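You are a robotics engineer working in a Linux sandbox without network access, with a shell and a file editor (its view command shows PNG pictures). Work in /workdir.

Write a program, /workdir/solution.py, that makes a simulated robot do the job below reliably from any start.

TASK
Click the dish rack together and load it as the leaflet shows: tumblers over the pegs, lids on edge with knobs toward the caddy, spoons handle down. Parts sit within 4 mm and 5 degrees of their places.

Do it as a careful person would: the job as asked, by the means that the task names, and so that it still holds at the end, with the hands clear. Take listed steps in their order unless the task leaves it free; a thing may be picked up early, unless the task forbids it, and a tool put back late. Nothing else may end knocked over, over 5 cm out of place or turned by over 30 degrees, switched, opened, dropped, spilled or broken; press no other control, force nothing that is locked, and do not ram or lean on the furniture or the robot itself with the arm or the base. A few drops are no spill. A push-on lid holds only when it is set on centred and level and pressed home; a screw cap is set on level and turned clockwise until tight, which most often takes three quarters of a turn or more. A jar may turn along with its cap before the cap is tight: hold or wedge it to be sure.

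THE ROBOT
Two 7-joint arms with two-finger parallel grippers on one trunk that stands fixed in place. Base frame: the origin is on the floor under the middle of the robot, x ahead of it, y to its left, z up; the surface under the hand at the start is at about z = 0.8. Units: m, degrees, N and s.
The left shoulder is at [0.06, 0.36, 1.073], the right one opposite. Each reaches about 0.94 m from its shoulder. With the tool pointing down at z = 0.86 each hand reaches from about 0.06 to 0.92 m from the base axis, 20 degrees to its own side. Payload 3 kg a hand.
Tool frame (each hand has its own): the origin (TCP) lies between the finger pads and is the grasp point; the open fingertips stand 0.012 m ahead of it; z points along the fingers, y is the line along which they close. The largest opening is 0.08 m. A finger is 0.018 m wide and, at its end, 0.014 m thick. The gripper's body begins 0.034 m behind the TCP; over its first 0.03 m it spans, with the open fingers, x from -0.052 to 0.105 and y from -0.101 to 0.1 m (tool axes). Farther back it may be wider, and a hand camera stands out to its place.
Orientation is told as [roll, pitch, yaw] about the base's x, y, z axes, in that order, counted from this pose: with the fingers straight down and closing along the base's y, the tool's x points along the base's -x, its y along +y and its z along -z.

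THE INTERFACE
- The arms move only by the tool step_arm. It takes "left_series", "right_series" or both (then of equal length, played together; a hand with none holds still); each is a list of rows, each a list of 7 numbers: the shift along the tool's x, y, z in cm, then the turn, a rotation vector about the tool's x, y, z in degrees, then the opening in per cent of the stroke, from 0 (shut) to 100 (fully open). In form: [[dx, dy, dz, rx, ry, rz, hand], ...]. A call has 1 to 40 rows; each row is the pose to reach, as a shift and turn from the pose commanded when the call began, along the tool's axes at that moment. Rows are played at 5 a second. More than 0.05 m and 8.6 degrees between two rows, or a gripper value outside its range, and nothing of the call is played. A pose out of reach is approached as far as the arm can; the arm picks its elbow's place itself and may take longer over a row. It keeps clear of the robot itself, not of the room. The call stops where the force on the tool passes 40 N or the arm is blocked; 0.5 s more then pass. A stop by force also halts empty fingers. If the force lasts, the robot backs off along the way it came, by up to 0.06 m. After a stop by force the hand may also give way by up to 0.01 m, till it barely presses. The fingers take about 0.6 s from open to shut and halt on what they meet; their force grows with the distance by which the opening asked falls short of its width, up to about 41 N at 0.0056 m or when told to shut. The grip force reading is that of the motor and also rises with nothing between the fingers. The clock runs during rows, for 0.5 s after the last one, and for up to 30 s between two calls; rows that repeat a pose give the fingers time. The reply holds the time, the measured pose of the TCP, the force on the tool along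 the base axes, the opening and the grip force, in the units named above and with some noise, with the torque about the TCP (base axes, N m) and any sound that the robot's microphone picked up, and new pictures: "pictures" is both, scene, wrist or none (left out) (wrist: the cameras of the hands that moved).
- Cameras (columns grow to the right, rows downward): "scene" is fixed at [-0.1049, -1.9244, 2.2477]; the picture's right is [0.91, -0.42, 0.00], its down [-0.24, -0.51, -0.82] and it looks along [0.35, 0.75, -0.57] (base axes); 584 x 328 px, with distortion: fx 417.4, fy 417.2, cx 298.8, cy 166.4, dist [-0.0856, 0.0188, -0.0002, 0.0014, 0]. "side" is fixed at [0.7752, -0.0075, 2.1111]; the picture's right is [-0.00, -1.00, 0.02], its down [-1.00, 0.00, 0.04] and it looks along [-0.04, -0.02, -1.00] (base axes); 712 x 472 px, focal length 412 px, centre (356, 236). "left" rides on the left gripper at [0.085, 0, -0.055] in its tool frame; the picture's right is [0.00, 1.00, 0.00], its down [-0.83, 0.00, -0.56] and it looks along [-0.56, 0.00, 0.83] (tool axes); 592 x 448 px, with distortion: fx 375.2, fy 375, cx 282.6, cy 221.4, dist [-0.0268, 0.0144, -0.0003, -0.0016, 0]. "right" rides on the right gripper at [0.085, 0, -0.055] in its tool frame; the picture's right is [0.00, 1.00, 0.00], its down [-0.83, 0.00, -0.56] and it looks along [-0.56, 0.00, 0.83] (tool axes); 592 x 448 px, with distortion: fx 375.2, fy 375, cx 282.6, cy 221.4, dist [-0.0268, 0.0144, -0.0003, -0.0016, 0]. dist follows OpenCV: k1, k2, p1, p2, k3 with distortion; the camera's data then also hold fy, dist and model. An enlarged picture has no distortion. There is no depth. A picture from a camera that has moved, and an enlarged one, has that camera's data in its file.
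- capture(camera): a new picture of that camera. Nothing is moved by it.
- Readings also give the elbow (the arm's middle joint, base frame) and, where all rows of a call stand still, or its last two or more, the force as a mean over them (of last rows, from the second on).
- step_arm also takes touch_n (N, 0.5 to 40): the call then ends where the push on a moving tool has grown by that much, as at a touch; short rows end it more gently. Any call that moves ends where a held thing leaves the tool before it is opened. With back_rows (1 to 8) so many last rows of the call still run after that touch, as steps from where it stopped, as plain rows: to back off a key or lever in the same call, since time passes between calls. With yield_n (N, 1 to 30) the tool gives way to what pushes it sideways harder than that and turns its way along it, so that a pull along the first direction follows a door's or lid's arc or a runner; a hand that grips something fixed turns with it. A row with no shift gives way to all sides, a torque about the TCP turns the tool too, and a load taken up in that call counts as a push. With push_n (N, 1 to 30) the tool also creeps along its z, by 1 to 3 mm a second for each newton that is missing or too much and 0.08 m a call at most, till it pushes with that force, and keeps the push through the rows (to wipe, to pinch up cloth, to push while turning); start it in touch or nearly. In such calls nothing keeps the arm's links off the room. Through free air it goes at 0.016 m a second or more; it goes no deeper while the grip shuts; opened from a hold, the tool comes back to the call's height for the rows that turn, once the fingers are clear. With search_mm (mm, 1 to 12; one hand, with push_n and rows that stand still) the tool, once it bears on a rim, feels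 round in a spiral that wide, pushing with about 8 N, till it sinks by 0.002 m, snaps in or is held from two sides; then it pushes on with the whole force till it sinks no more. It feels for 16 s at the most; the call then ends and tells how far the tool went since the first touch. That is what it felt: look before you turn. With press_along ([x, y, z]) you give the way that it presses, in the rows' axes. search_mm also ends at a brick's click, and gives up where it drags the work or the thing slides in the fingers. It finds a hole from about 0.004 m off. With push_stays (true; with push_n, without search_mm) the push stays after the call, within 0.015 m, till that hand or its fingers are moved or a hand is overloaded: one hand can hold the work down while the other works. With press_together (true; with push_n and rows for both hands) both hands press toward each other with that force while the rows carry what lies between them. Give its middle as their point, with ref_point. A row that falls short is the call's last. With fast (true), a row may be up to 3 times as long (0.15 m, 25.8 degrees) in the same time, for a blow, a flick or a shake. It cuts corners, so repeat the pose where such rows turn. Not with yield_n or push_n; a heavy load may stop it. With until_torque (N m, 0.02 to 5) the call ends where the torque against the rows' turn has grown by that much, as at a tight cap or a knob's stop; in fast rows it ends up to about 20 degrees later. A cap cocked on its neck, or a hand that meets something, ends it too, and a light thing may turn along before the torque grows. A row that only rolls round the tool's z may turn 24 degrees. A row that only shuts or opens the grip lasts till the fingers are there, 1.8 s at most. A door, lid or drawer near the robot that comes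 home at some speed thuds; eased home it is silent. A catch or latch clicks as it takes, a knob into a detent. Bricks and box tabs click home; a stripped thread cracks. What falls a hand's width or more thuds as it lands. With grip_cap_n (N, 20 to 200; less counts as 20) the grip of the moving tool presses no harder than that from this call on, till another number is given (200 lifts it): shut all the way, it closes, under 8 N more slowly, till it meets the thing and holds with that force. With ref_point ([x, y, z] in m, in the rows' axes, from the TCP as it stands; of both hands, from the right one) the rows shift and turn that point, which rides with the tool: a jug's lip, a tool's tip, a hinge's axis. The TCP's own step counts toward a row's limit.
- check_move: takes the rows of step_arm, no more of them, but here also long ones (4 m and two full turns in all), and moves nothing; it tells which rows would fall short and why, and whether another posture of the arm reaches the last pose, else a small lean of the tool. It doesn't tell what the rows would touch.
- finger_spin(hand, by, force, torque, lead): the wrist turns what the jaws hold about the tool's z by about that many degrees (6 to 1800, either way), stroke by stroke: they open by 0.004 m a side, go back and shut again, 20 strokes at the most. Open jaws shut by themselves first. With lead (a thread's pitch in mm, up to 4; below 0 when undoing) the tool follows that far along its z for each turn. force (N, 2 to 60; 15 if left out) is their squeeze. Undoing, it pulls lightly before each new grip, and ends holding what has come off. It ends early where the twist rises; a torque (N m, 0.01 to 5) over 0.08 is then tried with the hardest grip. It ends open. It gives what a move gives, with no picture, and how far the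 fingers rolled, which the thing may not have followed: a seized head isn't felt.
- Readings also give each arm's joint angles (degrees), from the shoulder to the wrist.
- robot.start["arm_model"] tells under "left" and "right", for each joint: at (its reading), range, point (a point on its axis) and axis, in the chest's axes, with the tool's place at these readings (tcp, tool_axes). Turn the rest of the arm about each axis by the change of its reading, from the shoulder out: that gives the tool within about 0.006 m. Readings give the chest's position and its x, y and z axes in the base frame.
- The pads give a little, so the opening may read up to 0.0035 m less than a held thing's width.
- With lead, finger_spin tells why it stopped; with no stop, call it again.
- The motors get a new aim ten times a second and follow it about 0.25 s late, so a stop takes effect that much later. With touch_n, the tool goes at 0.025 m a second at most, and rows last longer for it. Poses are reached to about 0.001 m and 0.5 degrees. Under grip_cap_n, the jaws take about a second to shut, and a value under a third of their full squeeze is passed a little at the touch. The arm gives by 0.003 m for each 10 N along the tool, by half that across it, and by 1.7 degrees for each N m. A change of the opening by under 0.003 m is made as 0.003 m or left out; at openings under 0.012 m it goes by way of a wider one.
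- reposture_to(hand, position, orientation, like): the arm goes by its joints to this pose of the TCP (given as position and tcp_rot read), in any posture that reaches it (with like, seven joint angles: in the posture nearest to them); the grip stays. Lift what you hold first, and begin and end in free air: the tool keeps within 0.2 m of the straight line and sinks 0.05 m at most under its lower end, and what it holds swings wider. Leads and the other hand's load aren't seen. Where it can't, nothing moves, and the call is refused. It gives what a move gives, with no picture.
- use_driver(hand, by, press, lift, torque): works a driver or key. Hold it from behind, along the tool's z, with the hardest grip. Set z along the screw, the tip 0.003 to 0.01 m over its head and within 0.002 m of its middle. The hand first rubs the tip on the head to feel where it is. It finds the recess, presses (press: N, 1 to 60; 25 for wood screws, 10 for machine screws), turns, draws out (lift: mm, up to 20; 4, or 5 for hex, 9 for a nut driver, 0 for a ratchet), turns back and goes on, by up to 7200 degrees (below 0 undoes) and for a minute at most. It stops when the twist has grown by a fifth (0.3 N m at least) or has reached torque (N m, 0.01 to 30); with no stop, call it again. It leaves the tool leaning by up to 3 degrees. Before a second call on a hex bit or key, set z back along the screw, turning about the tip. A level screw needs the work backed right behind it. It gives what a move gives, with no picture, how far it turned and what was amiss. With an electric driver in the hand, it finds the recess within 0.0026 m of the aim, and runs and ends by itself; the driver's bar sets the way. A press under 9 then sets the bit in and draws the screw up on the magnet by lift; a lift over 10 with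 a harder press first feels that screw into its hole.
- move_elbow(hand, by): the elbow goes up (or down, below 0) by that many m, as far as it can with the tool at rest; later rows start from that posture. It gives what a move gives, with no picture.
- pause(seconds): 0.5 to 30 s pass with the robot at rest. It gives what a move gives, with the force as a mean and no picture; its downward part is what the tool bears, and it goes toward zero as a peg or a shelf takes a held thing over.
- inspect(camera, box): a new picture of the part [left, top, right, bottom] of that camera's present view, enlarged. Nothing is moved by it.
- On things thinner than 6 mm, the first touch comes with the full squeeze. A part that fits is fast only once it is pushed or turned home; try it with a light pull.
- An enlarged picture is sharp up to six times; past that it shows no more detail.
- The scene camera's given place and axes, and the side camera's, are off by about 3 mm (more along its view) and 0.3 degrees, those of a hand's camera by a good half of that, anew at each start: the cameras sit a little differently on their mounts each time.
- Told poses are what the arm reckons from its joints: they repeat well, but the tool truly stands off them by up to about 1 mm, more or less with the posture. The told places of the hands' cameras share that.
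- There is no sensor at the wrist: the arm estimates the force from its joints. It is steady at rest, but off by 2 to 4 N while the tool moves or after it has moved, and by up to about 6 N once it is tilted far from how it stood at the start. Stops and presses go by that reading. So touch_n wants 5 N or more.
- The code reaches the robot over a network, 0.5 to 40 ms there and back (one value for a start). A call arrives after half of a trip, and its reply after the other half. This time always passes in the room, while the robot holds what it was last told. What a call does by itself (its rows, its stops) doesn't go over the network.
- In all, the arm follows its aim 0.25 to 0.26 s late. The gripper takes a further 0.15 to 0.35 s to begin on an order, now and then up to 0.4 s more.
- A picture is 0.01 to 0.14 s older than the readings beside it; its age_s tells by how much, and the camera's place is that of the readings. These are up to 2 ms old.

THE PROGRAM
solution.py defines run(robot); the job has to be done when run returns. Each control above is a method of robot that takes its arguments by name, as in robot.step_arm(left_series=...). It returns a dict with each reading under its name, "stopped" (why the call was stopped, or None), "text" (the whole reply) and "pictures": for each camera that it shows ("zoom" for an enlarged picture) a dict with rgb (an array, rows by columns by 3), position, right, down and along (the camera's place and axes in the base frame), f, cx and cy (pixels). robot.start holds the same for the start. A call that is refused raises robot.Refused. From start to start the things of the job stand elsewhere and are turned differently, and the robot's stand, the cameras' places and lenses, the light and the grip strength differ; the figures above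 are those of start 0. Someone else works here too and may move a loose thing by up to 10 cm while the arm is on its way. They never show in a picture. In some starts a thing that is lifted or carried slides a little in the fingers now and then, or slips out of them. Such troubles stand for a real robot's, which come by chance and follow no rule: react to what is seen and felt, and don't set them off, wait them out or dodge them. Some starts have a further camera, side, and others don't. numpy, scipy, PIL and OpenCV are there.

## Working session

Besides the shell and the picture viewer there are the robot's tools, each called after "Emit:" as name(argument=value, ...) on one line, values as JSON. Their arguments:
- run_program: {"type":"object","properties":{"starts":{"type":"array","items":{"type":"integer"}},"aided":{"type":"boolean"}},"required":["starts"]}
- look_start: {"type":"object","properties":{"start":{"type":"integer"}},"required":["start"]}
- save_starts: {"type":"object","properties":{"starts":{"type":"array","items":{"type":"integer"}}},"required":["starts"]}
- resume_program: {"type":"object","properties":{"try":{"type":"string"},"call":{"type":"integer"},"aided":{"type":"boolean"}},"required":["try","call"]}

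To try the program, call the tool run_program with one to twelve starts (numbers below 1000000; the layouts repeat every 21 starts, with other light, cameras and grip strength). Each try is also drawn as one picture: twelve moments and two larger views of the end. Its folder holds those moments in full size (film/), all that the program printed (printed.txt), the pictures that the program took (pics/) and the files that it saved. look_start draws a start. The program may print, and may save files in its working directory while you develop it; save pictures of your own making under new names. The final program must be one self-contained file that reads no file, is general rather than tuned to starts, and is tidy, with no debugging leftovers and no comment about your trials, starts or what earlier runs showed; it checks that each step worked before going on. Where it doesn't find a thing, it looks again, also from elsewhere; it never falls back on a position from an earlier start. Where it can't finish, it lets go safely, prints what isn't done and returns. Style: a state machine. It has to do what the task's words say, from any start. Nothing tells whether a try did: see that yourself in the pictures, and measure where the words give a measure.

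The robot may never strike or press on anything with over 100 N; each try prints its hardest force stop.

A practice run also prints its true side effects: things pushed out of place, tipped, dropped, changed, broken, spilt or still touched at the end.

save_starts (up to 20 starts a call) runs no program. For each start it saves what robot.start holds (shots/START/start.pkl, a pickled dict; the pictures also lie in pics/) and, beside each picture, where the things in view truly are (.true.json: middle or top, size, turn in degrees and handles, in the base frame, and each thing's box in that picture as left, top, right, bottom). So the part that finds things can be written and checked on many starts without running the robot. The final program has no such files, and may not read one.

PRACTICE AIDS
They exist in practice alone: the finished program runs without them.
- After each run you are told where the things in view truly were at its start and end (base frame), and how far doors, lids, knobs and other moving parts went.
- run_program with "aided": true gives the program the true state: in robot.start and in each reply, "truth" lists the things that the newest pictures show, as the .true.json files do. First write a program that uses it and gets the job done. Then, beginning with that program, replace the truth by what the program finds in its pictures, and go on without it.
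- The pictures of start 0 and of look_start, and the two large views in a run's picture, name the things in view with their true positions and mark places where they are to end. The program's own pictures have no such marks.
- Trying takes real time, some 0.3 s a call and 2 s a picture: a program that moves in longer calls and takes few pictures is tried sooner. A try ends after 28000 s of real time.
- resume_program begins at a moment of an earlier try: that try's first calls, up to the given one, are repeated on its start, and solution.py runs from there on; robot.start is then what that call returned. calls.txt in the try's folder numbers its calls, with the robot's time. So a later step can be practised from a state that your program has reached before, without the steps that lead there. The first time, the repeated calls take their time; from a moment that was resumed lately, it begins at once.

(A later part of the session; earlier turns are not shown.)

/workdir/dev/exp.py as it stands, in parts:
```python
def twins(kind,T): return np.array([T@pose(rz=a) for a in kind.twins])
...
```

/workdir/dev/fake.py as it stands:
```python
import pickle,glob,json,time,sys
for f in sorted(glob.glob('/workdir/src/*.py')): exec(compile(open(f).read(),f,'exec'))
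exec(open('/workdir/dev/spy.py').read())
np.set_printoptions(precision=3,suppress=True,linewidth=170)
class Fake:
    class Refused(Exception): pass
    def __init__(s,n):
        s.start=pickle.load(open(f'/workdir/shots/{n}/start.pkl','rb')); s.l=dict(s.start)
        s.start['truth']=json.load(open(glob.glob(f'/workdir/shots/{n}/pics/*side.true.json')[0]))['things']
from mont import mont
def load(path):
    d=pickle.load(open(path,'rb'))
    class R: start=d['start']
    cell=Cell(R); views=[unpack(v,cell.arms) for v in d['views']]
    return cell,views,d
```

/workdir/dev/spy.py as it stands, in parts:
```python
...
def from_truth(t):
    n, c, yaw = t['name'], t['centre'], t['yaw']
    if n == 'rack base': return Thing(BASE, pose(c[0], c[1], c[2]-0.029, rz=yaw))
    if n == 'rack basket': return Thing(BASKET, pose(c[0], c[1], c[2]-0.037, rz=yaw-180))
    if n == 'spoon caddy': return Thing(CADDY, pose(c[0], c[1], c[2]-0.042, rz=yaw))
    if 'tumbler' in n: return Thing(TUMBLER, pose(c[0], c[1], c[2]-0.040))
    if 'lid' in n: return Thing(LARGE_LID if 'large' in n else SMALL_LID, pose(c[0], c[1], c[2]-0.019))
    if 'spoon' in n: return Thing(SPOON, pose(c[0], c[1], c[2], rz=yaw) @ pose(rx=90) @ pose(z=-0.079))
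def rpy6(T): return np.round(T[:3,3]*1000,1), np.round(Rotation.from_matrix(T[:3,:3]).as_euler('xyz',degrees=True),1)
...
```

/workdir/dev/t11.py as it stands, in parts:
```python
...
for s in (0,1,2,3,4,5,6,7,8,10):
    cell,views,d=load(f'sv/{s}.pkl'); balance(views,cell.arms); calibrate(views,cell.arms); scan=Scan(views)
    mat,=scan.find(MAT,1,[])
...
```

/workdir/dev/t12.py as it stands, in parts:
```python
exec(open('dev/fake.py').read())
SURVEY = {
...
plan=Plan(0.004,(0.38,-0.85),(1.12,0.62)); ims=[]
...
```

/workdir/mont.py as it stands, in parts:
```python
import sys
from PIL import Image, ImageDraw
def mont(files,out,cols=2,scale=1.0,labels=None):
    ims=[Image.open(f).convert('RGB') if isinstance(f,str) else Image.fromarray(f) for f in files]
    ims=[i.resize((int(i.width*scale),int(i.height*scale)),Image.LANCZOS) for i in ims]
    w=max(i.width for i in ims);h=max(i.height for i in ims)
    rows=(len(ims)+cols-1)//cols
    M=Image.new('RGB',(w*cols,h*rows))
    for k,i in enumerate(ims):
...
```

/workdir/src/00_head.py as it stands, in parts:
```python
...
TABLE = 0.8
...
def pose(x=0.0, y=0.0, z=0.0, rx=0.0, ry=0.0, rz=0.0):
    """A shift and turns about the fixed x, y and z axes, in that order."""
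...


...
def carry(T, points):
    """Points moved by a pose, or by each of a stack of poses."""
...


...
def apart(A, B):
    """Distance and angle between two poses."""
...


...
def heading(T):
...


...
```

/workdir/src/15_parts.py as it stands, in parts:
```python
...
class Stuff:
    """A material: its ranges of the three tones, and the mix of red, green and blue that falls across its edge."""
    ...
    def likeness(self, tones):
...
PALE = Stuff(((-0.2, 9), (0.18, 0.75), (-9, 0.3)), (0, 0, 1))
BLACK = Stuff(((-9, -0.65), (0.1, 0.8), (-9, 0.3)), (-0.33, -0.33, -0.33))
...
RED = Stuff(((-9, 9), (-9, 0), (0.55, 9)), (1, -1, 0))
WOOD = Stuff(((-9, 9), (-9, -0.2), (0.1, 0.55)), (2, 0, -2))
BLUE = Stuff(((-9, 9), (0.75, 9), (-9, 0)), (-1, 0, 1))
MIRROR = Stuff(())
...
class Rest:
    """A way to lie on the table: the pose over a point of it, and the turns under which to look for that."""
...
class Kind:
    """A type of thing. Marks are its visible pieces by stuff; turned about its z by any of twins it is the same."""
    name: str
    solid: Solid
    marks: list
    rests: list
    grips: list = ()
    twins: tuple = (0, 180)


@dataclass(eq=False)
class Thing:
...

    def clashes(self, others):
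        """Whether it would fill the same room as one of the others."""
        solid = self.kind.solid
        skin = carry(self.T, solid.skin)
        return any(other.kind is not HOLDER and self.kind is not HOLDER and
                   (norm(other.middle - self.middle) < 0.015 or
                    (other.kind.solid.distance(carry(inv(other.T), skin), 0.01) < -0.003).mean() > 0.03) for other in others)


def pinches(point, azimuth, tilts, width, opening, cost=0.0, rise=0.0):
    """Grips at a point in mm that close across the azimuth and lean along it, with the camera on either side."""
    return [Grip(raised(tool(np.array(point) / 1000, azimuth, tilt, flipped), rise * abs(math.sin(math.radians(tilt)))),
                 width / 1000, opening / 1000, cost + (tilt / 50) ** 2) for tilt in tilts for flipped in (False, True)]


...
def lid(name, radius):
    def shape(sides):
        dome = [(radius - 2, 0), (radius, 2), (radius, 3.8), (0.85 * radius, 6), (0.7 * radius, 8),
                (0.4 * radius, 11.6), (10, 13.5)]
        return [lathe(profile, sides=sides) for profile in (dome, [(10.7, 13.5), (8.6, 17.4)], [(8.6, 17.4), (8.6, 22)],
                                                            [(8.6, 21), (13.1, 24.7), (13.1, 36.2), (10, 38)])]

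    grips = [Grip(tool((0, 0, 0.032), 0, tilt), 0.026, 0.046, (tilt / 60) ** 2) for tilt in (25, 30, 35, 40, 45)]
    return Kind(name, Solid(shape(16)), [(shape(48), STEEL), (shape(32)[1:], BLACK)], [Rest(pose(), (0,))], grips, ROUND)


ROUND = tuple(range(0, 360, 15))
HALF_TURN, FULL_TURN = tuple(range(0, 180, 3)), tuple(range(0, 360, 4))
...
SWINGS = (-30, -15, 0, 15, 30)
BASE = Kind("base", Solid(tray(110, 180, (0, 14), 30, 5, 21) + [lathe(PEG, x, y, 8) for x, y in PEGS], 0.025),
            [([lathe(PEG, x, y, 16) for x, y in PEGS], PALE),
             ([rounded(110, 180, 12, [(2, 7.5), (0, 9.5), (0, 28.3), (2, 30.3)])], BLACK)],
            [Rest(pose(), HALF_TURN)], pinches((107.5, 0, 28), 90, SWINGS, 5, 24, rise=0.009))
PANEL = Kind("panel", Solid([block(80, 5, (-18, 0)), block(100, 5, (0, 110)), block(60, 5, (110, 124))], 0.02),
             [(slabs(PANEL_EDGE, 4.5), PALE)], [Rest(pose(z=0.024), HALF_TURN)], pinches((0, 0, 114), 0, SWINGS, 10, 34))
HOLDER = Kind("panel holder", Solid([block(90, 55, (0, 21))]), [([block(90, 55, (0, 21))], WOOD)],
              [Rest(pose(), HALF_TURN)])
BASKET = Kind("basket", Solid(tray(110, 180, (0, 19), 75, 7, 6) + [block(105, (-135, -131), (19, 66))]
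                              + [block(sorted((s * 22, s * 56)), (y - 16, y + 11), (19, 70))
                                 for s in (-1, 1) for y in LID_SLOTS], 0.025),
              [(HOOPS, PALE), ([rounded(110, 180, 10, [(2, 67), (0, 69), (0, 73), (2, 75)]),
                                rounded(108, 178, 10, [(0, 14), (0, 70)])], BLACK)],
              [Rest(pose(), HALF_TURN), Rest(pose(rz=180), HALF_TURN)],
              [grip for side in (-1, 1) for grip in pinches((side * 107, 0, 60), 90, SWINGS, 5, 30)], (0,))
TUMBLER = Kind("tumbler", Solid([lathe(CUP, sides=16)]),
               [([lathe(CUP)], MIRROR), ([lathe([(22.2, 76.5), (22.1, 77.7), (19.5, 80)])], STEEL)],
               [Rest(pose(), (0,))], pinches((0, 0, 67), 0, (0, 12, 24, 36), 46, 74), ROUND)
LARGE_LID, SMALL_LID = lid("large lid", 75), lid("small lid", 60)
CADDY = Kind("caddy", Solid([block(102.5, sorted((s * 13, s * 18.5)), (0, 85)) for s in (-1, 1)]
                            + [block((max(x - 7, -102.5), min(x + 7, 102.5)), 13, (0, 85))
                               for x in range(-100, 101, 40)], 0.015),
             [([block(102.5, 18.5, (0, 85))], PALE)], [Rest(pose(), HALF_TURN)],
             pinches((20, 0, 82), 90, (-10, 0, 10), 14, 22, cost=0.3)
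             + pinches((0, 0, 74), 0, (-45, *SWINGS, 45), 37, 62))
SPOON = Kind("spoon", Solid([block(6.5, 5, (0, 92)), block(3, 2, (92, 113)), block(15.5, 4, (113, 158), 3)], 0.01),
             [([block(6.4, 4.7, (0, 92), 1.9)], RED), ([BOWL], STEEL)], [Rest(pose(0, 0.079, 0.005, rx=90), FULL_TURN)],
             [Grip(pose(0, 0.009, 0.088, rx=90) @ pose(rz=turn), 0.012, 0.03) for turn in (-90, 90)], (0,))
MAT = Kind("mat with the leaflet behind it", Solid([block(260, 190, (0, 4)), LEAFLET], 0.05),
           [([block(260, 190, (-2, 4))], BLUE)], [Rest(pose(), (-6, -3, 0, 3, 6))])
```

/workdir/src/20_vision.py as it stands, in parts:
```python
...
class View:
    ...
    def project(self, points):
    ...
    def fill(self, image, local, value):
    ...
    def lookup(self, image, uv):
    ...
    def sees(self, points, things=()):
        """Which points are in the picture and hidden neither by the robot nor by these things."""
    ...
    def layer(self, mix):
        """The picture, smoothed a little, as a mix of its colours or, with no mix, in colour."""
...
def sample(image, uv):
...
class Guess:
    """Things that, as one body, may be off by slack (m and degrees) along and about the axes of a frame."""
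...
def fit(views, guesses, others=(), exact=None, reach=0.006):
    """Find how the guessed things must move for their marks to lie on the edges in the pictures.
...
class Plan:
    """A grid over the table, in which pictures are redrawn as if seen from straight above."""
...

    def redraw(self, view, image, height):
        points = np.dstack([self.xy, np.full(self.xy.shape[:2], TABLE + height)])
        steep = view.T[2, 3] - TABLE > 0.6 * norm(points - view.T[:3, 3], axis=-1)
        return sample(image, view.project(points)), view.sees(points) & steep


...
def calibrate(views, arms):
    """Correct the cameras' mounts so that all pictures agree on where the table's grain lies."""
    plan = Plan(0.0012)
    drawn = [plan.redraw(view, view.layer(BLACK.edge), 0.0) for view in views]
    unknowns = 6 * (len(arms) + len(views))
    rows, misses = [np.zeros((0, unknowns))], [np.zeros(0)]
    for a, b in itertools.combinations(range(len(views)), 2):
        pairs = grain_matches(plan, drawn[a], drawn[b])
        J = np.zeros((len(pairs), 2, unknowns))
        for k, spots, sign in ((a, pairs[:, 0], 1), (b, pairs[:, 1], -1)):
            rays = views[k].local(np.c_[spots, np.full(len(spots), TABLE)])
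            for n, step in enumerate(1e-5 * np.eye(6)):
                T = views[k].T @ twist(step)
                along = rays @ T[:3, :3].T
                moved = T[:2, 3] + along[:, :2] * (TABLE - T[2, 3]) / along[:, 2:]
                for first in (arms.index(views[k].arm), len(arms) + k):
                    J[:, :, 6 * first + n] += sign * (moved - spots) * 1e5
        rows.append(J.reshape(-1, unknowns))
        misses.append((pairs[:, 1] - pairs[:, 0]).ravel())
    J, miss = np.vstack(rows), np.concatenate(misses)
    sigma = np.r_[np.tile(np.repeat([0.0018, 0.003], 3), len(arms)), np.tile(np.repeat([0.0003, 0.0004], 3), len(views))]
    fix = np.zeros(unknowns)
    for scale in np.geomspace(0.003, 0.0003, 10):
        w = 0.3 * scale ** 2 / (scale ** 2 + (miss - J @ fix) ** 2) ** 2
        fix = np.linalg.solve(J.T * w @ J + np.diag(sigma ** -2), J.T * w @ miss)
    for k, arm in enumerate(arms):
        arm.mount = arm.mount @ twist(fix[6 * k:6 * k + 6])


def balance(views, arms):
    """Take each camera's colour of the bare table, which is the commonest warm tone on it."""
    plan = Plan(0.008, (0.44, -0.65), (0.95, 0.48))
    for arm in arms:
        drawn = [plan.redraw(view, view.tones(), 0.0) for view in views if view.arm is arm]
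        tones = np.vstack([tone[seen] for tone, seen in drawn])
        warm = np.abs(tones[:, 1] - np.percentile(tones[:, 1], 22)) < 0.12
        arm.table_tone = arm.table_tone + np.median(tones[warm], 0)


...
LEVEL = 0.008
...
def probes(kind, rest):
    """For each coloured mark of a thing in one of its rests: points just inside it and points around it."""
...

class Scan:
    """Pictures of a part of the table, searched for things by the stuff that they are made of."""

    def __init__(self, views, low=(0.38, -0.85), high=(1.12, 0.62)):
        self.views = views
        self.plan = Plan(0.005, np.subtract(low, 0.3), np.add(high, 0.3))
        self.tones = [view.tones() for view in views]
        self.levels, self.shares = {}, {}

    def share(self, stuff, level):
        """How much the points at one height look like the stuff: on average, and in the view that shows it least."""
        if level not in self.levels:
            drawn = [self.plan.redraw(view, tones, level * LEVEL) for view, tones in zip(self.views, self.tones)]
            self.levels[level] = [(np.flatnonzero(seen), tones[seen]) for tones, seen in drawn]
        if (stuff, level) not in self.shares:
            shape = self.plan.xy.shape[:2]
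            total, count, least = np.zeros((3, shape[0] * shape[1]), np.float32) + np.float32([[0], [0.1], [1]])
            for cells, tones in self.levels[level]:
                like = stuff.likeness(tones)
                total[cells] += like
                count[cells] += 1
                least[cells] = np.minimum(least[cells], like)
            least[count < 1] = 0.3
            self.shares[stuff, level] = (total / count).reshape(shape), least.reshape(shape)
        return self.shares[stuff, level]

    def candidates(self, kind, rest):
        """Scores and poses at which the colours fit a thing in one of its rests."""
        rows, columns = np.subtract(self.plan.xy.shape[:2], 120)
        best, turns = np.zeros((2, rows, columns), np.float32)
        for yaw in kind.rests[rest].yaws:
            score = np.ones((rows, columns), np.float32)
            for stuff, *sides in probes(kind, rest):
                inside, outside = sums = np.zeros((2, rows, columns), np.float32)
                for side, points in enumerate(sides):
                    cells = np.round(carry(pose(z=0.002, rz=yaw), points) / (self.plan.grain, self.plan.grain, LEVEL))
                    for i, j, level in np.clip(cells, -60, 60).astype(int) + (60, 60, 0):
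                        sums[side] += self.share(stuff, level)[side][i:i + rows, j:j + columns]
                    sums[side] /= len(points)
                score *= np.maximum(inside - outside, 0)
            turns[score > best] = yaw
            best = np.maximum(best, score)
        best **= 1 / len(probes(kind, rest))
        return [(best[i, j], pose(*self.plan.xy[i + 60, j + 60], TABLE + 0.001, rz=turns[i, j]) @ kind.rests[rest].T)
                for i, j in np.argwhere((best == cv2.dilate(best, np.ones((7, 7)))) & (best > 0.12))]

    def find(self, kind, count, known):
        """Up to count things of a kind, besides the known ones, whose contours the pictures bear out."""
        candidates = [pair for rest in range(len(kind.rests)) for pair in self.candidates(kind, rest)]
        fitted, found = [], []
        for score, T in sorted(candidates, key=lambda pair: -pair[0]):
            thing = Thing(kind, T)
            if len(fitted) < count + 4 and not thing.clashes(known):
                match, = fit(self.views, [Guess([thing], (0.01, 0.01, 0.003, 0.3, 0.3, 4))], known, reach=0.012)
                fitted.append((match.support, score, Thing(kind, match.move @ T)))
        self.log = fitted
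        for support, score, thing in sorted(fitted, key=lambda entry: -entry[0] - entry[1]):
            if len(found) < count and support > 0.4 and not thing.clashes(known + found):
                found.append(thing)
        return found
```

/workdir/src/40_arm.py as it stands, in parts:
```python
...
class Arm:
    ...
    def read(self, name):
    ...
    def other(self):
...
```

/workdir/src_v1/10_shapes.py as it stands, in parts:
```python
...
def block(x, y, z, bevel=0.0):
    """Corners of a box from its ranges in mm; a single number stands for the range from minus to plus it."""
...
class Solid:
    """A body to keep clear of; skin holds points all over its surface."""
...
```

```bash
cd /workdir && python - <<'EOF'
s=open('src/20_vision.py').read()
a=s.index('class Scan:')
s=s[:a]+'''class Scan:
    """Pictures of a part of the table, searched for things by the stuff that they are made of."""

    def __init__(self, views, known=(), low=(0.38, -0.85), high=(1.12, 0.62)):
        self.views, self.known = views, []
        self.plan = Plan(0.005, np.subtract(low, 0.3), np.add(high, 0.3))
        self.tones = [view.tones() for view in views]
        self.levels = {}
        for thing in known:
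            self.explain(thing)

    def explain(self, thing):
        """Blank the pixels that a known thing accounts for."""
        self.known.append(thing)
        for (view, tones), (pieces, stuff) in itertools.product(zip(self.views, self.tones), thing.kind.marks):
            covered = np.zeros(tones.shape[:2], np.uint8)
            for piece in pieces:
                local = view.local(carry(thing.T, piece))
                if local[:, 2].min() > 0.01:
                    view.fill(covered, local, 1)
            covered = cv2.dilate(covered, np.ones((5, 5))) > 0
            if stuff.ranges:
                covered[covered] = stuff.likeness(tones[covered]) > 0.2
            tones[covered] = -99

    def share(self, stuff, level):
        """How much the points at one height look like the stuff: on average, and in the view that shows it least."""
        if level not in self.levels:
            drawn = [self.plan.locate(view, level * LEVEL) for view in self.views]
            self.levels[level] = [(np.flatnonzero(seen), uv[seen]) for uv, seen in drawn]
        shape = self.plan.xy.shape[:2]
        total, count, least = np.zeros((3, shape[0] * shape[1]), np.float32) + np.float32([[0], [0.1], [1]])
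        for view, tones, (cells, uv) in zip(self.views, self.tones, self.levels[level]):
            like = stuff.likeness(view.lookup(tones, uv))
            total[cells] += like
            count[cells] += 1
            least[cells] = np.minimum(least[cells], like)
        least[count < 1] = 0.3
        return (total / count).reshape(shape), least.reshape(shape)

    def candidates(self, kind, rest):
        """Scores and poses at which the colours fit a thing in one of its rests."""
        share = functools.cache(self.share)
        rows, columns = np.subtract(self.plan.xy.shape[:2], 120)
        best, turns = np.zeros((2, rows, columns), np.float32)
        for yaw in kind.rests[rest].yaws:
            score = np.ones((rows, columns), np.float32)
            for stuff, *sides in probes(kind, rest):
                inside, outside = sums = np.zeros((2, rows, columns), np.float32)
                for side, points in enumerate(sides):
                    cells = np.round(carry(pose(z=0.002, rz=yaw), points) / (self.plan.grain, self.plan.grain, LEVEL))
                    for i, j, level in np.clip(cells, -60, 60).astype(int) + (60, 60, 0):
                        sums[side] += share(stuff, level)[side][i:i + rows, j:j + columns]
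                    sums[side] /= len(points)
                score *= np.maximum(inside - outside, 0)
            turns[score > best] = yaw
            best = np.maximum(best, score)
        best **= 1 / len(probes(kind, rest))
        return [(best[i, j], pose(*self.plan.xy[i + 60, j + 60], TABLE + 0.001, rz=turns[i, j]) @ kind.rests[rest].T)
                for i, j in np.argwhere((best == cv2.dilate(best, np.ones((7, 7)))) & (best > 0.15))]

    def find(self, kind, count):
        """Up to count further things of a kind whose colours and contours the pictures bear out."""
        candidates = [pair for rest in range(len(kind.rests)) for pair in self.candidates(kind, rest)]
        fitted, found = [], []
        for score, T in sorted(candidates, key=lambda pair: -pair[0])[:2 * count + 5]:
            guess = Guess([Thing(kind, T)], (0.01, 0.01, 0.003, 0.3, 0.3, 4))
            match, = fit(self.views, [guess], self.known, reach=0.012)
            fitted.append((match.support, score, Thing(kind, match.move @ T)))
        self.log = fitted
        for support, score, thing in sorted(fitted, key=lambda entry: -entry[0] - entry[1]):
            if len(found) < count and support > 0.5 and not any(thing.doubles(other) for other in self.known):
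                found.append(thing)
                self.explain(thing)
        return found
'''
s=s.replace('''    def redraw(self, view, image, height):
        points = np.dstack([self.xy, np.full(self.xy.shape[:2], TABLE + height)])
        steep = view.T[2, 3] - TABLE > 0.6 * norm(points - view.T[:3, 3], axis=-1)
        return sample(image, view.project(points)), view.sees(points) & steep
''','''    def locate(self, view, height):
        """The pixels of the grid's points at a height, and which of them the view sees steeply enough."""
        points = np.dstack([self.xy, np.full(self.xy.shape[:2], TABLE + height)])
        seen = view.T[2, 3] - TABLE > 0.6 * norm(points - view.T[:3, 3], axis=-1)
        uv = np.zeros(self.xy.shape, np.float32)
        uv[seen] = view.project(points[seen])
        seen[seen] = view.sees(points[seen])
        return uv, seen

    def redraw(self, view, image):
        uv, seen = self.locate(view, 0.0)
        return sample(image, uv), seen
''').replace("view.layer(BLACK.edge), 0.0)","view.layer(BLACK.edge))").replace("view.tones(), 0.0)","view.tones())")
open('src/20_vision.py','w').write(s)
s=open('src/15_parts.py').read()
a=s.index('    def clashes'); b=s.index('def pinches')
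s=s[:a]+'''    def doubles(self, other):
        """Whether the other is of the same kind and fills much the same room."""
        solid = self.kind.solid
        inside = np.abs(carry(inv(self.T) @ other.T, solid.skin) - solid.middle) < (solid.high - solid.low) / 2 + 0.004
        return other.kind is self.kind and inside.all(1).mean() > 0.2


'''+s[b:]
s=s.replace('''HOLDER = Kind("panel holder", Solid([block(90, 55, (0, 21))]), [([block(90, 55, (0, 21))], WOOD)],
              [Rest(pose(), HALF_TURN)])
''','''HOLDER = Kind("panel holder", Solid([block(90, 55, (0, 21))]), [], [])
''').replace("WOOD = Stuff(((-9, 9), (-9, -0.2), (0.1, 0.55)), (2, 0, -2))\n","")
open('src/15_parts.py','w').write(s)
EOF
cat > dev/t9.py <<'EOF'
exec(open('dev/fake.py').read())
KINDS=((BASE,1),(BASKET,1),(PANEL,2),(CADDY,1),(SMALL_LID,2),(LARGE_LID,2),(SPOON,5),(TUMBLER,6),(MAT,1))
for s in map(int,sys.argv[1:]):
    cell,views,d=load(f'sv/{s}.pkl'); t=time.time(); balance(views,cell.arms); calibrate(views,cell.arms); scan=Scan(views); tr=[from_truth(x) for x in d['truth']]
    out=[]; err=0
    for kind,n in KINDS:
        f=scan.find(kind,n)
        good=[(sc,sup) for sup,sc,th in scan.log if th in f]; bad=[(sc,sup) for sup,sc,th in scan.log if th not in f and not any(th.doubles(x) for x in f)]
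        for x in tr:
            if x.kind is kind: err=max(err,min([norm(x.middle-th.middle)+(kind is BASKET)*apart(x.T,th.T)[1]/1e3 for th in f],default=1))
        g=np.min(good,0)*100 if good else (0,0); b=max(bad,key=sum,default=(0,0))
        out.append(f'{kind.name[:3]}{"" if len(f)==n else "!!"} {g[0]:.0f}/{g[1]:.0f}>{b[0]*100:.0f}/{b[1]*100:.0f}')
    p=[t for t in scan.known if t.kind is PANEL]
    print(s,'%.0fs e=%.1f p=%.0f'%(time.time()-t,err*1000,norm(p[0].middle-p[-1].middle)*1000),*out,flush=True)
    pickle.dump([(t.kind.name,t.T) for t in scan.known],open(f'sv/found{s}.pkl','wb'))
EOF
cat > dev/all9.sh <<'EOF'
export OMP_NUM_THREADS=1 OPENBLAS_NUM_THREADS=1; python $1 0 1 2 3 4 5 6 7 8 9 10 > /tmp/a.txt 2>&1 & python $1 11 12 13 14 15 16 17 18 19 20 > /tmp/b.txt 2>&1; wait; cat /tmp/a.txt /tmp/b.txt
EOF
bash dev/all9.sh dev/t9.py
```

```text
0 28s e=2.9 p=71 bas 78/81>36/12 bas 48/91>0/0 pan 80/83>47/73 cad 70/99>51/10 sma 49/98>31/19 lar 29/97>29/20 spo 75/65>0/0 tum 83/65>43/41 mat 47/97>0/0
1 23s e=3.2 p=70 bas 76/80>0/0 bas 51/91>0/0 pan 83/74>47/74 cad 57/100>46/43 sma 47/83>29/19 lar 32/98>28/15 spo 79/64>0/0 tum 71/64>49/40 mat 47/97>0/0
2 22s e=1000.0 p=71 bas 83/88>0/0 bas 46/91>0/0 pan 72/77>52/76 cad!! 0/0>47/43 sma 45/95>30/23 lar 32/97>20/29 spo 85/68>35/23 tum 81/61>47/42 mat 47/97>0/0
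3 22s e=3.8 p=70 bas 79/87>0/0 bas 54/92>0/0 pan 71/69>53/13 cad 61/100>45/14 sma 48/99>27/22 lar 32/99>27/20 spo 72/70>37/20 tum 75/73>56/40 mat 42/98>0/0
4 23s e=3.6 p=70 bas 82/87>0/0 bas 47/89>0/0 pan 92/79>54/76 cad 76/100>49/9 sma 44/98>26/22 lar 36/97>24/21 spo 85/64>39/27 tum 74/66>56/42 mat 41/100>0/0
5 22s e=4.1 p=71 bas 80/81>0/0 bas 53/82>0/0 pan 85/76>56/67 cad 70/99>44/23 sma 46/98>34/22 lar 36/86>17/30 spo 87/66>0/0 tum 78/70>54/40 mat 58/97>0/0
6 23s e=3.9 p=206 bas 79/85>0/0 bas 46/90>0/0 pan 59/72>62/69 cad 60/100>63/16 sma 41/99>25/22 lar 39/97>24/20 spo 85/75>0/0 tum 79/73>80/24 mat 46/97>0/0
7 23s e=3.2 p=70 bas 78/84>39/13 bas 60/88>0/0 pan 78/70>47/70 cad 62/98>44/42 sma 45/99>30/21 lar 28/98>27/22 spo 81/68>0/0 tum 69/74>54/36 mat 47/97>0/0
8 23s e=3.0 p=70 bas 80/86>0/0 bas 56/87>0/0 pan 83/77>48/74 cad 56/98>45/20 sma 49/98>22/26 lar 29/99>28/23 spo 86/64>38/18 tum 79/67>49/40 mat 45/100>0/0
9 26s e=2.6 p=70 bas 81/87>0/0 bas 49/88>0/0 pan 75/80>48/11 cad 63/98>48/28 sma 51/97>31/27 lar 30/95>32/21 spo 87/67>0/0 tum 86/66>51/31 mat 49/97>0/0
10 23s e=4.0 p=70 bas 82/83>0/0 bas 55/93>0/0 pan 78/71>57/12 cad 55/98>44/41 sma 48/96>27/24 lar 33/86>28/22 spo 75/68>0/0 tum 73/69>56/40 mat 60/98>0/0
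11 32s e=2.3 p=70 bas 78/85>0/0 bas 48/88>0/0 pan 76/74>48/24 cad 68/99>50/13 sma 54/98>35/20 lar 27/97>34/18 spo 82/72>0/0 tum 90/67>54/37 mat 42/98>0/0
12 27s e=1000.0 p=70 bas 85/87>0/0 bas 47/91>0/0 pan 79/81>51/24 cad!! 0/0>60/17 sma 50/97>31/25 lar 28/97>30/23 spo 86/69>28/12 tum 92/75>67/24 mat 48/98>0/0
13 27s e=2.3 p=71 bas 83/88>0/0 bas 48/85>0/0 pan 79/83>55/35 cad 79/96>52/31 sma 53/96>36/30 lar 38/93>31/24 spo 85/69>0/0 tum 88/60>52/33 mat 48/99>0/0
14 27s e=2.3 p=70 bas 81/88>0/0 bas 51/90>0/0 pan 89/81>66/54 cad 84/100>52/42 sma 55/84>38/30 lar 37/91>32/20 spo 83/67>34/14 tum 85/71>52/38 mat 49/98>0/0
15 27s e=1.9 p=70 bas 82/89>41/29 bas 62/85>0/0 pan 82/79>71/31 cad 85/98>53/13 sma 51/96>32/21 lar 36/99>30/19 spo 85/71>0/0 tum 74/67>65/18 mat 48/99>0/0
16 27s e=2.1 p=70 bas 82/85>0/0 bas 47/91>0/0 pan 68/78>58/23 cad 70/100>60/10 sma 52/97>34/20 lar 31/98>32/22 spo 83/70>0/0 tum 84/62>61/27 mat 45/96>0/0
17 27s e=1.4 p=71 bas 82/88>0/0 bas 60/90>0/0 pan 68/82>50/76 cad 68/99>51/46 sma 50/97>32/22 lar 29/99>31/21 spo 88/73>33/21 tum 88/68>49/39 mat 44/93>0/0
18 26s e=3.3 p=70 bas 80/86>0/0 bas 51/90>0/0 pan 68/74>63/39 cad 71/99>53/15 sma 54/97>34/25 lar 33/86>31/15 spo 91/66>0/0 tum 83/60>65/22 mat 48/95>0/0
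19 27s e=3.0 p=70 bas 82/85>0/0 bas 51/89>0/0 pan 65/77>47/25 cad 60/98>48/31 sma 53/97>36/13 lar 29/97>31/14 spo 93/70>38/16 tum 93/70>48/25 mat 45/96>0/0
20 27s e=26.2 p=70 bas 83/84>0/0 bas 50/87>0/0 pan 71/65>46/36 cad 53/67>50/22 sma 54/96>41/25 lar 39/89>34/22 spo 88/67>31/11 tum 89/61>67/32 mat 51/100>0/0
```

```bash
cd /workdir && cat > dev/t13.py <<'EOF'
exec(open('dev/fake.py').read())
ims=[]
for s in (2,12,20,6):
    cell,views,d=load(f'sv/{s}.pkl'); balance(views,cell.arms); calibrate(views,cell.arms); scan=Scan(views); tr=[from_truth(x) for x in d['truth']]
    cd=[t for t in tr if t.kind is CADDY][0]; print(s,'true',rpy6(cd.T))
    for k,n in ((BASE,1),(BASKET,1),(PANEL,2)): scan.find(k,n)
    print([(round(float(b),2),round(a,2),rpy6(t.T)[0][:2].round(),round(heading(t.T))) for a,b,t in scan.log][:6])
    print([(round(float(a),2),T[:2,3].round(3),round(heading(T))) for a,T in sorted(scan.candidates(CADDY,0),key=lambda p:-p[0])[:5]])
    for k in (0,4):
        v=views[k]; uv=v.project(cd.middle); x,y=np.clip(uv.astype(int)-150,0,(292,148))
        ims.append(v.rgb[y:y+300,x:x+300]); l=(PALE.likeness(v.tones())*255).astype(np.uint8); ims.append(np.dstack([l]*3)[y:y+300,x:x+300])
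mont(ims,'v/a.png',8,0.75)
EOF
python dev/t13.py
```

```text
2 true (array([606., 473., 800.]), array([0., 0., 0.]))
[(0.84, np.float64(0.92), array([603., 323.]), 107), (0.72, np.float64(0.77), array([534., 303.]), 107), (0.58, np.float64(0.22), array([554., 248.]), 111), (0.53, np.float64(0.1), array([569., 338.]), 157), (0.52, np.float64(0.76), array([ 826., -765.]), 128), (0.51, np.float64(0.11), array([583., 278.]), 148)]
[(0.55, array([ 0.61 , -0.415]), 48), (0.5, array([ 0.59, -0.39]), 153), (0.47, array([ 1.08 , -0.575]), 171), (0.44, array([ 0.715, -0.57 ]), 21), (0.44, array([ 0.86 , -0.785]), 129)]
12 true (array([550., 454., 800.]), array([  0.,   0., -19.]))
[(0.88, np.float64(0.81), array([624., 267.]), 95), (0.79, np.float64(0.84), array([554., 261.]), 95), (0.62, np.float64(0.49), array([618., 334.]), 94), (0.59, np.float64(0.28), array([561., 174.]), 95), (0.53, np.float64(0.41), array([615., 374.]), 94), (0.52, np.float64(0.22), array([550., 358.]), 91)]
[(0.6, array([0.54, 0.44]), 162), (0.58, array([ 0.625, -0.39 ]), 51), (0.52, array([ 0.6  , -0.365]), 153), (0.48, array([ 0.72, -0.55]), 21), (0.47, array([ 1.045, -0.195]), 12)]
20 true (array([525., 457., 800.]), array([  0.,   0., -51.]))
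[(0.92, np.float64(0.9), array([516., 231.]), 64), (0.71, np.float64(0.65), array([578., 200.]), 64), (0.53, np.float64(0.12), array([ 612., -584.]), 41), (0.51, np.float64(0.3), array([555., 148.]), 65), (0.49, np.float64(0.09), array([ 632., -456.]), 81), (0.48, np.float64(0.07), array([ 502., -495.]), 1)]
[(0.59, array([0.515, 0.445]), 135), (0.57, array([ 0.625, -0.44 ]), 51), (0.55, array([ 0.605, -0.415]), 153), (0.53, array([0.535, 0.43 ]), 138), (0.5, array([ 1.05, -0.22]), 9)]
6 true (array([527., 317., 800.]), array([  0.,   0., 164.]))
[(0.74, np.float64(0.78), array([527., 301.]), 164), (0.71, np.float64(0.77), array([493., 310.]), 164), (0.68, np.float64(0.61), array([570., 289.]), 164), (0.62, np.float64(0.69), array([505., 134.]), 59), (0.59, np.float64(0.18), array([518.,  82.]), 93), (0.59, np.float64(0.72), array([566.,  98.]), 59)]
[(0.63, array([0.505, 0.13 ]), 66), (0.6, array([0.53 , 0.325]), 165), (0.52, array([0.485, 0.08 ]), 63), (0.51, array([ 0.61 , -0.525]), 54), (0.49, array([0.465, 0.035]), 63)]
```

View /workdir/v/a.png

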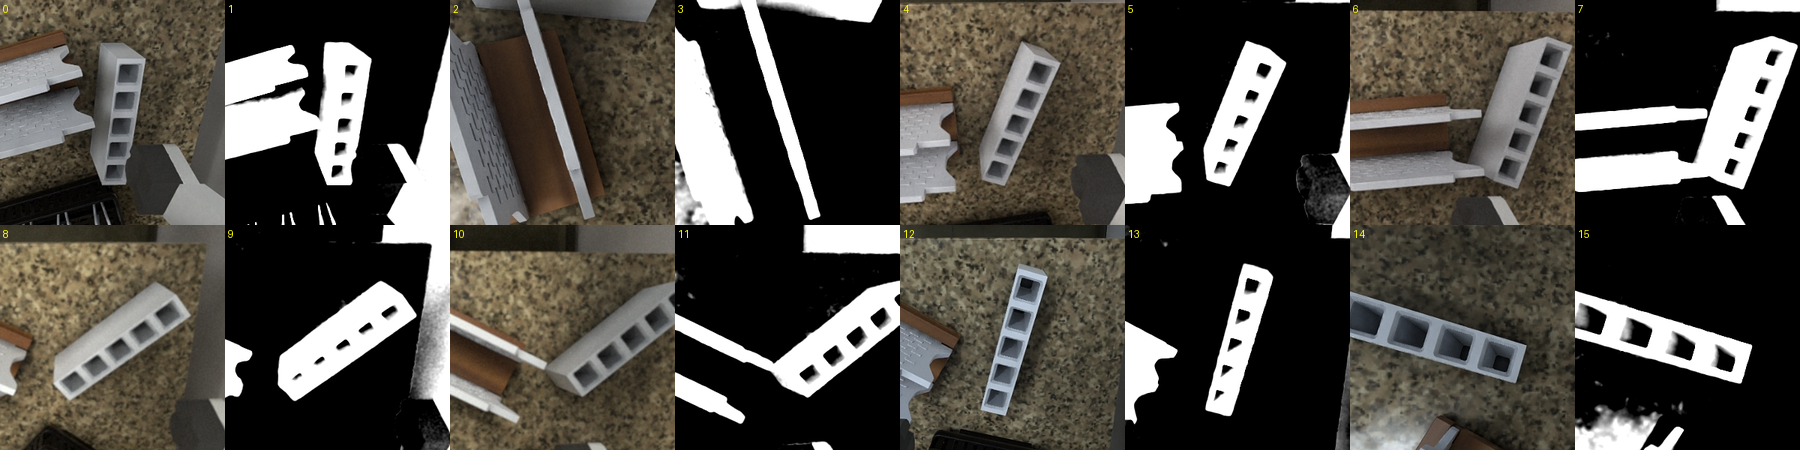

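```bash
cd /workdir && cat > dev/t14.py <<'EOF'
exec(open('dev/fake.py').read())
V={'diff':lambda i,o:np.maximum(i-o,0),'p2':lambda i,o:i**2*(1-o),'p4':lambda i,o:i**4*(1-o),'p3d':lambda i,o:i**3*np.maximum(i-o,0)}
def cands(self,kind):
    share = functools.cache(self.share); rows, columns = np.subtract(self.plan.xy.shape[:2], 120); res={k:[] for k in V}
    for rest in range(len(kind.rests)):
        best={k:np.zeros((2, rows, columns), np.float32) for k in V}
        for yaw in kind.rests[rest].yaws:
            io=[]
            for stuff, *sides in probes(kind, rest):
                sums = np.zeros((2, rows, columns), np.float32)
                for side, points in enumerate(sides):
                    cells = np.round(carry(pose(z=0.002, rz=yaw), points) / (self.plan.grain, self.plan.grain, LEVEL))
                    for i, j, level in np.clip(cells, -60, 60).astype(int) + (60, 60, 0):
                        sums[side] += share(stuff, level)[side][i:i + rows, j:j + columns]
                    sums[side] /= len(points)
                io.append(sums)
            for k,f in V.items():
                sc=np.prod([f(*x) for x in io],0); b,t=best[k]; t[sc>b]=yaw; b[:]=np.maximum(b,sc)
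        for k in V:
            b,t=best[k]; res[k]+=[(b[i,j],pose(*self.plan.xy[i + 60, j + 60], TABLE + 0.001, rz=t[i, j]) @ kind.rests[rest].T) for i,j in np.argwhere((b == cv2.dilate(b, np.ones((7, 7)))) & (b > 0.003))]
    return {k:sorted(v,key=lambda p:-p[0]) for k,v in res.items()}
kinds={k.name:k for k in list(globals().values()) if isinstance(k,Kind)}
for s in map(int,sys.argv[1:]):
    cell,views,d=load(f'sv/{s}.pkl'); balance(views,cell.arms); calibrate(views,cell.arms); scan=Scan(views)
    tr=[Thing(kinds[n],T) for n,T in pickle.load(open(f'sv/found{s}.pkl','rb')) if n!='caddy']+[t for t in map(from_truth,d['truth']) if t.kind is CADDY]
    out=[]
    for kind in (BASE,BASKET,SMALL_LID,LARGE_LID,SPOON,CADDY,PANEL,TUMBLER):
        r=cands(scan,kind); o=[]
        for k,c in r.items():
            worst=(0,0)
            for t in tr:
                if t.kind is kind:
                    e=[min(norm(carry(T@pose(rz=a),kind.solid.corners)-carry(t.T,kind.solid.corners),axis=1).max() for a in kind.twins[:2]) if len(kind.twins)<3 else norm(T[:2,3]-t.T[:2,3]) for _,T in c[:30]]
                    n=next((i for i,x in enumerate(e) if x<0.03),None)
                    worst=np.maximum(worst,(99,99) if n is None else (n,int(e[n]*1000)))
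            o.append('%d/%d'%tuple(worst))
        out.append(kind.name[:3]+' '+','.join(o))
        for t in tr:
            if t.kind is kind: scan.explain(t)
    print(s,*out,flush=True)
EOF
bash dev/all9.sh dev/t14.py
```

```text
0 bas 0/7,0/7,0/7,0/7 bas 0/3,0/3,0/3,0/3 sma 1/4,1/4,1/3,1/3 lar 1/7,1/5,1/5,1/5 spo 4/5,4/5,4/5,4/5 cad 0/5,0/5,0/2,0/2 pan 1/6,1/6,1/6,1/6 tum 5/1,5/1,5/1,5/1
1 bas 0/6,0/6,0/6,0/6 bas 0/5,0/5,0/5,0/5 sma 1/2,1/2,1/2,1/2 lar 1/8,1/8,1/4,1/8 spo 4/4,4/6,4/6,4/6 cad 2/15,0/15,0/15,0/15 pan 1/5,1/7,1/7,1/7 tum 5/3,5/3,5/3,5/3
2 bas 0/4,0/4,0/4,0/4 bas 0/9,0/9,0/9,0/9 sma 1/2,1/2,1/2,1/2 lar 1/10,1/1,1/1,1/1 spo 4/6,4/6,4/6,4/6 cad 8/26,4/23,2/5,2/5 pan 1/5,1/5,1/14,1/14 tum 5/3,5/3,5/3,5/3
3 bas 0/7,0/8,0/8,0/8 bas 0/2,0/2,0/2,0/2 sma 1/3,1/3,1/3,1/3 lar 1/14,1/2,1/2,1/2 spo 4/4,4/4,4/4,4/4 cad 0/2,0/2,0/2,0/2 pan 1/7,1/7,1/7,1/7 tum 5/3,5/3,5/3,5/3
4 bas 0/8,0/7,0/7,0/7 bas 0/7,0/7,0/7,0/7 sma 1/5,1/5,1/5,1/5 lar 1/8,1/8,1/8,1/8 spo 4/6,4/8,4/8,4/8 cad 0/5,0/5,0/5,0/5 pan 1/4,1/6,1/6,1/6 tum 5/5,5/5,5/3,5/3
5 bas 0/6,0/6,0/11,0/11 bas 0/2,0/2,0/2,0/2 sma 1/2,1/2,1/2,1/2 lar 1/13,1/8,1/8,1/8 spo 4/4,4/4,4/4,4/4 cad 0/8,0/8,0/8,0/8 pan 1/6,1/5,1/5,1/5 tum 5/5,5/5,5/5,5/5
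6 bas 0/3,0/5,0/5,0/5 bas 0/5,0/5,0/5,0/5 sma 1/2,1/2,1/2,1/2 lar 1/5,1/3,1/5,1/3 spo 4/5,4/5,4/5,4/5 cad 0/5,0/5,0/5,0/5 pan 99/99,99/99,99/99,99/99 tum 6/4,6/3,6/3,6/3
7 bas 0/4,0/6,0/6,0/6 bas 0/4,0/4,0/4,0/4 sma 1/4,1/3,1/3,1/3 lar 1/7,1/2,1/2,1/7 spo 4/5,4/5,4/7,4/7 cad 0/11,0/11,0/11,0/11 pan 2/7,1/7,1/6,1/6 tum 5/4,5/4,5/4,5/4
8 bas 0/3,0/3,0/3,0/3 bas 0/5,0/5,0/5,0/5 sma 1/2,1/2,1/2,1/2 lar 1/6,1/0,1/0,1/0 spo 4/5,4/5,4/5,4/5 cad 2/10,0/6,0/1,0/6 pan 1/3,1/3,1/3,1/3 tum 5/3,5/6,5/3,5/3
9 bas 0/12,0/3,0/3,0/3 bas 0/11,0/11,0/11,0/11 sma 1/3,1/3,1/3,1/3 lar 5/11,1/4,1/4,99/99 spo 4/5,4/5,4/5,4/5 cad 2/3,0/3,0/3,0/3 pan 1/5,1/6,1/6,1/6 tum 5/3,5/5,5/5,5/5
10 bas 0/8,0/8,0/8,0/8 bas 0/6,0/6,0/6,0/6 sma 1/3,1/3,1/3,1/3 lar 1/8,1/5,1/5,1/5 spo 4/4,4/4,4/4,4/4 cad 2/14,0/3,0/3,0/3 pan 1/7,1/7,1/7,1/7 tum 5/4,5/1,5/1,5/1
11 bas 0/7,0/4,0/4,0/4 bas 1/6,1/6,0/6,0/6 sma 1/2,1/2,1/5,1/2 lar 3/7,1/7,1/7,1/7 spo 4/6,4/6,4/6,4/6 cad 0/5,0/5,0/5,0/5 pan 1/6,1/6,1/4,1/4 tum 5/3,5/4,5/4,5/4
12 bas 0/3,0/3,0/3,0/3 bas 0/10,0/5,0/5,0/5 sma 1/2,1/3,1/3,1/3 lar 4/10,1/4,1/4,99/99 spo 4/3,4/3,4/3,4/3 cad 2/19,0/13,1/11,1/13 pan 1/6,1/6,1/6,1/6 tum 5/3,5/3,5/3,5/3
13 bas 0/5,0/5,0/5,0/5 bas 0/4,0/4,0/4,0/4 sma 1/3,1/3,1/3,1/3 lar 1/9,1/9,1/9,1/9 spo 4/5,4/5,4/5,4/5 cad 0/1,0/1,0/1,0/1 pan 1/13,1/10,1/5,1/5 tum 5/2,5/2,5/2,5/2
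14 bas 0/15,0/15,0/15,0/15 bas 0/6,0/6,0/6,0/6 sma 1/4,1/4,1/4,1/4 lar 1/11,1/7,1/7,1/7 spo 4/5,4/5,4/5,4/5 cad 0/3,0/3,0/3,0/3 pan 1/9,1/7,1/3,1/3 tum 5/5,5/5,5/2,5/2
15 bas 0/2,0/2,0/2,0/2 bas 0/2,0/2,0/2,0/2 sma 1/5,1/2,1/2,1/5 lar 1/6,1/6,1/6,1/6 spo 4/6,4/6,4/6,4/6 cad 0/6,0/6,0/6,0/6 pan 2/7,1/7,1/7,1/7 tum 5/1,5/1,6/1,6/1
16 bas 0/2,0/2,0/2,0/2 bas 0/3,0/11,0/11,0/11 sma 1/3,1/3,1/3,1/3 lar 3/9,1/2,1/2,99/99 spo 4/4,4/4,4/4,4/4 cad 0/12,0/12,0/4,0/12 pan 1/5,1/5,1/4,1/4 tum 5/5,5/5,5/3,5/3
17 bas 0/5,0/5,0/11,0/11 bas 0/1,0/1,0/1,0/1 sma 1/3,1/2,1/2,1/2 lar 5/15,1/3,1/3,1/3 spo 4/4,4/4,4/4,4/4 cad 1/1,0/1,0/1,0/1 pan 1/3,1/4,1/9,1/9 tum 5/3,5/3,5/3,5/3
18 bas 0/12,0/3,0/3,0/3 bas 0/5,0/5,0/5,0/5 sma 1/2,1/2,1/2,1/2 lar 1/9,1/5,1/5,1/5 spo 4/4,4/4,4/4,4/4 cad 1/5,0/5,0/8,0/8 pan 1/5,1/5,1/5,1/5 tum 5/2,5/2,5/2,5/2
19 bas 0/4,0/4,0/10,0/4 bas 0/7,0/7,0/7,0/7 sma 1/2,1/2,1/2,1/2 lar 5/2,1/2,1/2,1/2 spo 4/5,4/5,4/5,4/5 cad 3/10,1/10,0/5,0/5 pan 1/7,1/7,1/7,1/7 tum 5/3,5/3,5/4,5/4
20 bas 0/6,0/6,0/6,0/6 bas 0/1,0/1,0/1,0/1 sma 1/2,1/2,1/2,1/2 lar 1/9,1/4,1/4,1/4 spo 4/3,4/3,4/3,4/3 cad 1/26,2/26,1/7,1/7 pan 1/6,1/6,1/6,1/6 tum 5/3,5/3,5/3,5/3
```

```bash
cd /workdir && python - <<'EOF'
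s=open('src/20_vision.py').read()
s=s.replace("score *= np.maximum(inside - outside, 0)","score *= inside * np.maximum(1 - outside, 0) ** 0.25")
s=s.replace("& (best > 0.15))]","& (best > 0.25))]").replace("[:2 * count + 5]","[:count + 5]")
s=s.replace("support > 0.5 and not","support > kind.proof and not").replace("reach=0.012)\n            fitted","reach=0.016)\n            fitted")
open('src/20_vision.py','w').write(s)
s=open('src/15_parts.py').read()
s=s.replace("    twins: tuple = (0, 180)\n","    twins: tuple = (0, 180)\n    proof: float = 0.5\n")
s=s.replace("[Rest(pose(), (0,))], grips, ROUND)","[Rest(pose(), (0,))], grips, ROUND, 0.65)")
s=s.replace("(-45, *SWINGS, 45), 37, 62))","(-45, *SWINGS, 45), 37, 62), proof=0.8)")
s=s.replace("SWINGS, 5, 30)], (0,))","SWINGS, 5, 30)], (0,), 0.72)").replace("5, 24, rise=0.009))","5, 24, rise=0.009), proof=0.65)")
open('src/15_parts.py','w').write(s)
EOF
sed -i 's/^KINDS=.*/KINDS=((BASE,1),(BASKET,1),(SMALL_LID,2),(LARGE_LID,2),(SPOON,5),(CADDY,1),(PANEL,2),(TUMBLER,6),(MAT,1))/' dev/t9.py; bash dev/all9.sh dev/t9.py
```

```text
0 24s e=2.9 p=71 bas 82/81>0/0 bas 62/91>0/0 sma 69/98>62/22 lar 59/97>42/23 spo 84/60>0/0 cad 83/99>71/52 pan 90/83>74/25 tum 89/65>76/38 mat 53/97>0/0
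1 20s e=3.1 p=70 bas 81/80>0/0 bas 64/91>0/0 sma 68/83>61/22 lar 56/98>44/25 spo 84/60>0/0 cad 79/100>71/45 pan 91/74>73/24 tum 86/63>79/29 mat 54/97>0/0
2 19s e=3.1 p=1156 bas 85/88>0/0 bas 61/91>0/0 sma 66/96>61/27 lar 55/97>32/29 spo 86/66>0/0 cad 71/94>71/56 pan 75/91>88/77 tum 88/61>79/38 mat 55/97>0/0
3 18s e=3.8 p=70 bas 83/87>0/0 bas 64/92>0/0 sma 67/99>61/28 lar 57/99>33/31 spo 80/60>0/0 cad 80/100>71/52 pan 87/69>74/28 tum 87/73>76/41 mat 52/98>0/0
4 19s e=3.6 p=70 bas 86/87>0/0 bas 56/89>0/0 sma 65/98>62/24 lar 57/97>37/25 spo 86/63>0/0 cad 86/100>69/71 pan 93/79>80/71 tum 86/66>80/35 mat 51/100>0/0
5 18s e=4.0 p=71 bas 84/81>0/0 bas 63/82>0/0 sma 69/99>63/26 lar 54/86>40/30 spo 87/67>0/0 cad 84/99>72/49 pan 90/77>75/30 tum 87/70>79/35 mat 65/97>0/0
6 18s e=3.9 p=70 bas 84/85>0/0 bas 55/90>0/0 sma 63/99>62/22 lar 64/97>34/31 spo 86/73>0/0 cad 83/100>67/30 pan 85/68>77/18 tum 87/73>77/27 mat 52/97>0/0
7 18s e=3.0 p=70 bas 82/84>0/0 bas 65/88>0/0 sma 67/99>61/26 lar 57/98>35/31 spo 84/61>0/0 cad 81/98>68/53 pan 90/70>75/29 tum 85/74>80/33 mat 53/97>0/0
8 18s e=3.0 p=70 bas 86/86>0/0 bas 62/86>0/0 sma 71/98>62/27 lar 59/99>41/22 spo 86/64>0/0 cad 79/98>75/41 pan 91/78>72/24 tum 87/67>80/29 mat 52/100>0/0
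9 22s e=2.6 p=70 bas 84/87>0/0 bas 66/88>0/0 sma 70/97>61/26 lar 52/95>42/24 spo 87/67>0/0 cad 81/96>77/28 pan 90/81>75/78 tum 94/66>76/41 mat 53/72>0/0
10 19s e=3.8 p=70 bas 85/83>0/0 bas 73/93>0/0 sma 69/96>62/24 lar 57/87>37/23 spo 82/58>0/0 cad 77/98>68/65 pan 88/71>75/22 tum 86/70>75/40 mat 63/98>0/0
11 27s e=2.3 p=70 bas 84/85>0/0 bas 57/88>0/0 sma 72/97>62/22 lar 59/97>34/29 spo 88/72>0/0 cad 83/99>72/75 pan 90/74>70/40 tum 94/67>79/30 mat 52/98>0/0
12 23s e=2.8 p=70 bas 87/87>0/0 bas 63/91>0/0 sma 68/97>53/30 lar 57/97>43/24 spo 90/68>0/0 cad 78/97>79/24 pan 92/81>79/39 tum 95/75>77/31 mat 55/65>0/0
13 22s e=2.3 p=71 bas 86/88>0/0 bas 60/85>0/0 sma 70/96>58/28 lar 53/93>37/23 spo 87/68>0/0 cad 84/96>75/26 pan 91/84>78/86 tum 94/61>80/40 mat 55/99>0/0
14 21s e=2.3 p=70 bas 84/88>0/0 bas 62/90>0/0 sma 71/84>61/25 lar 54/92>37/25 spo 88/67>0/0 cad 88/100>71/63 pan 93/81>73/87 tum 93/71>79/29 mat 59/98>0/0
15 22s e=1.9 p=70 bas 85/89>0/0 bas 65/85>0/0 sma 69/96>63/24 lar 58/99>38/27 spo 85/68>0/0 cad 88/96>68/85 pan 93/80>67/53 tum 83/67>79/28 mat 55/99>0/0
16 21s e=2.1 p=70 bas 86/85>0/0 bas 63/91>0/0 sma 70/97>61/23 lar 55/98>40/20 spo 91/69>0/0 cad 83/100>70/47 pan 88/78>75/78 tum 93/62>79/26 mat 53/96>0/0
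17 22s e=1.4 p=71 bas 84/88>0/0 bas 69/90>0/0 sma 69/97>55/29 lar 59/99>37/28 spo 88/73>0/0 cad 84/99>71/65 pan 88/82>74/87 tum 94/68>76/39 mat 51/93>0/0
18 22s e=3.3 p=70 bas 85/86>0/0 bas 65/90>0/0 sma 72/97>63/21 lar 54/86>44/25 spo 91/65>0/0 cad 84/99>72/60 pan 87/74>70/42 tum 93/60>76/26 mat 55/95>0/0
19 23s e=3.0 p=70 bas 85/85>0/0 bas 64/89>0/0 sma 70/97>56/33 lar 61/97>42/24 spo 93/70>0/0 cad 82/98>75/31 pan 87/77>76/37 tum 94/70>74/33 mat 54/96>0/0
20 22s e=1.9 p=70 bas 85/84>0/0 bas 57/87>0/0 sma 72/96>62/27 lar 58/88>44/26 spo 92/67>0/0 cad 76/98>79/22 pan 87/64>74/39 tum 93/61>82/25 mat 54/99>0/0
```

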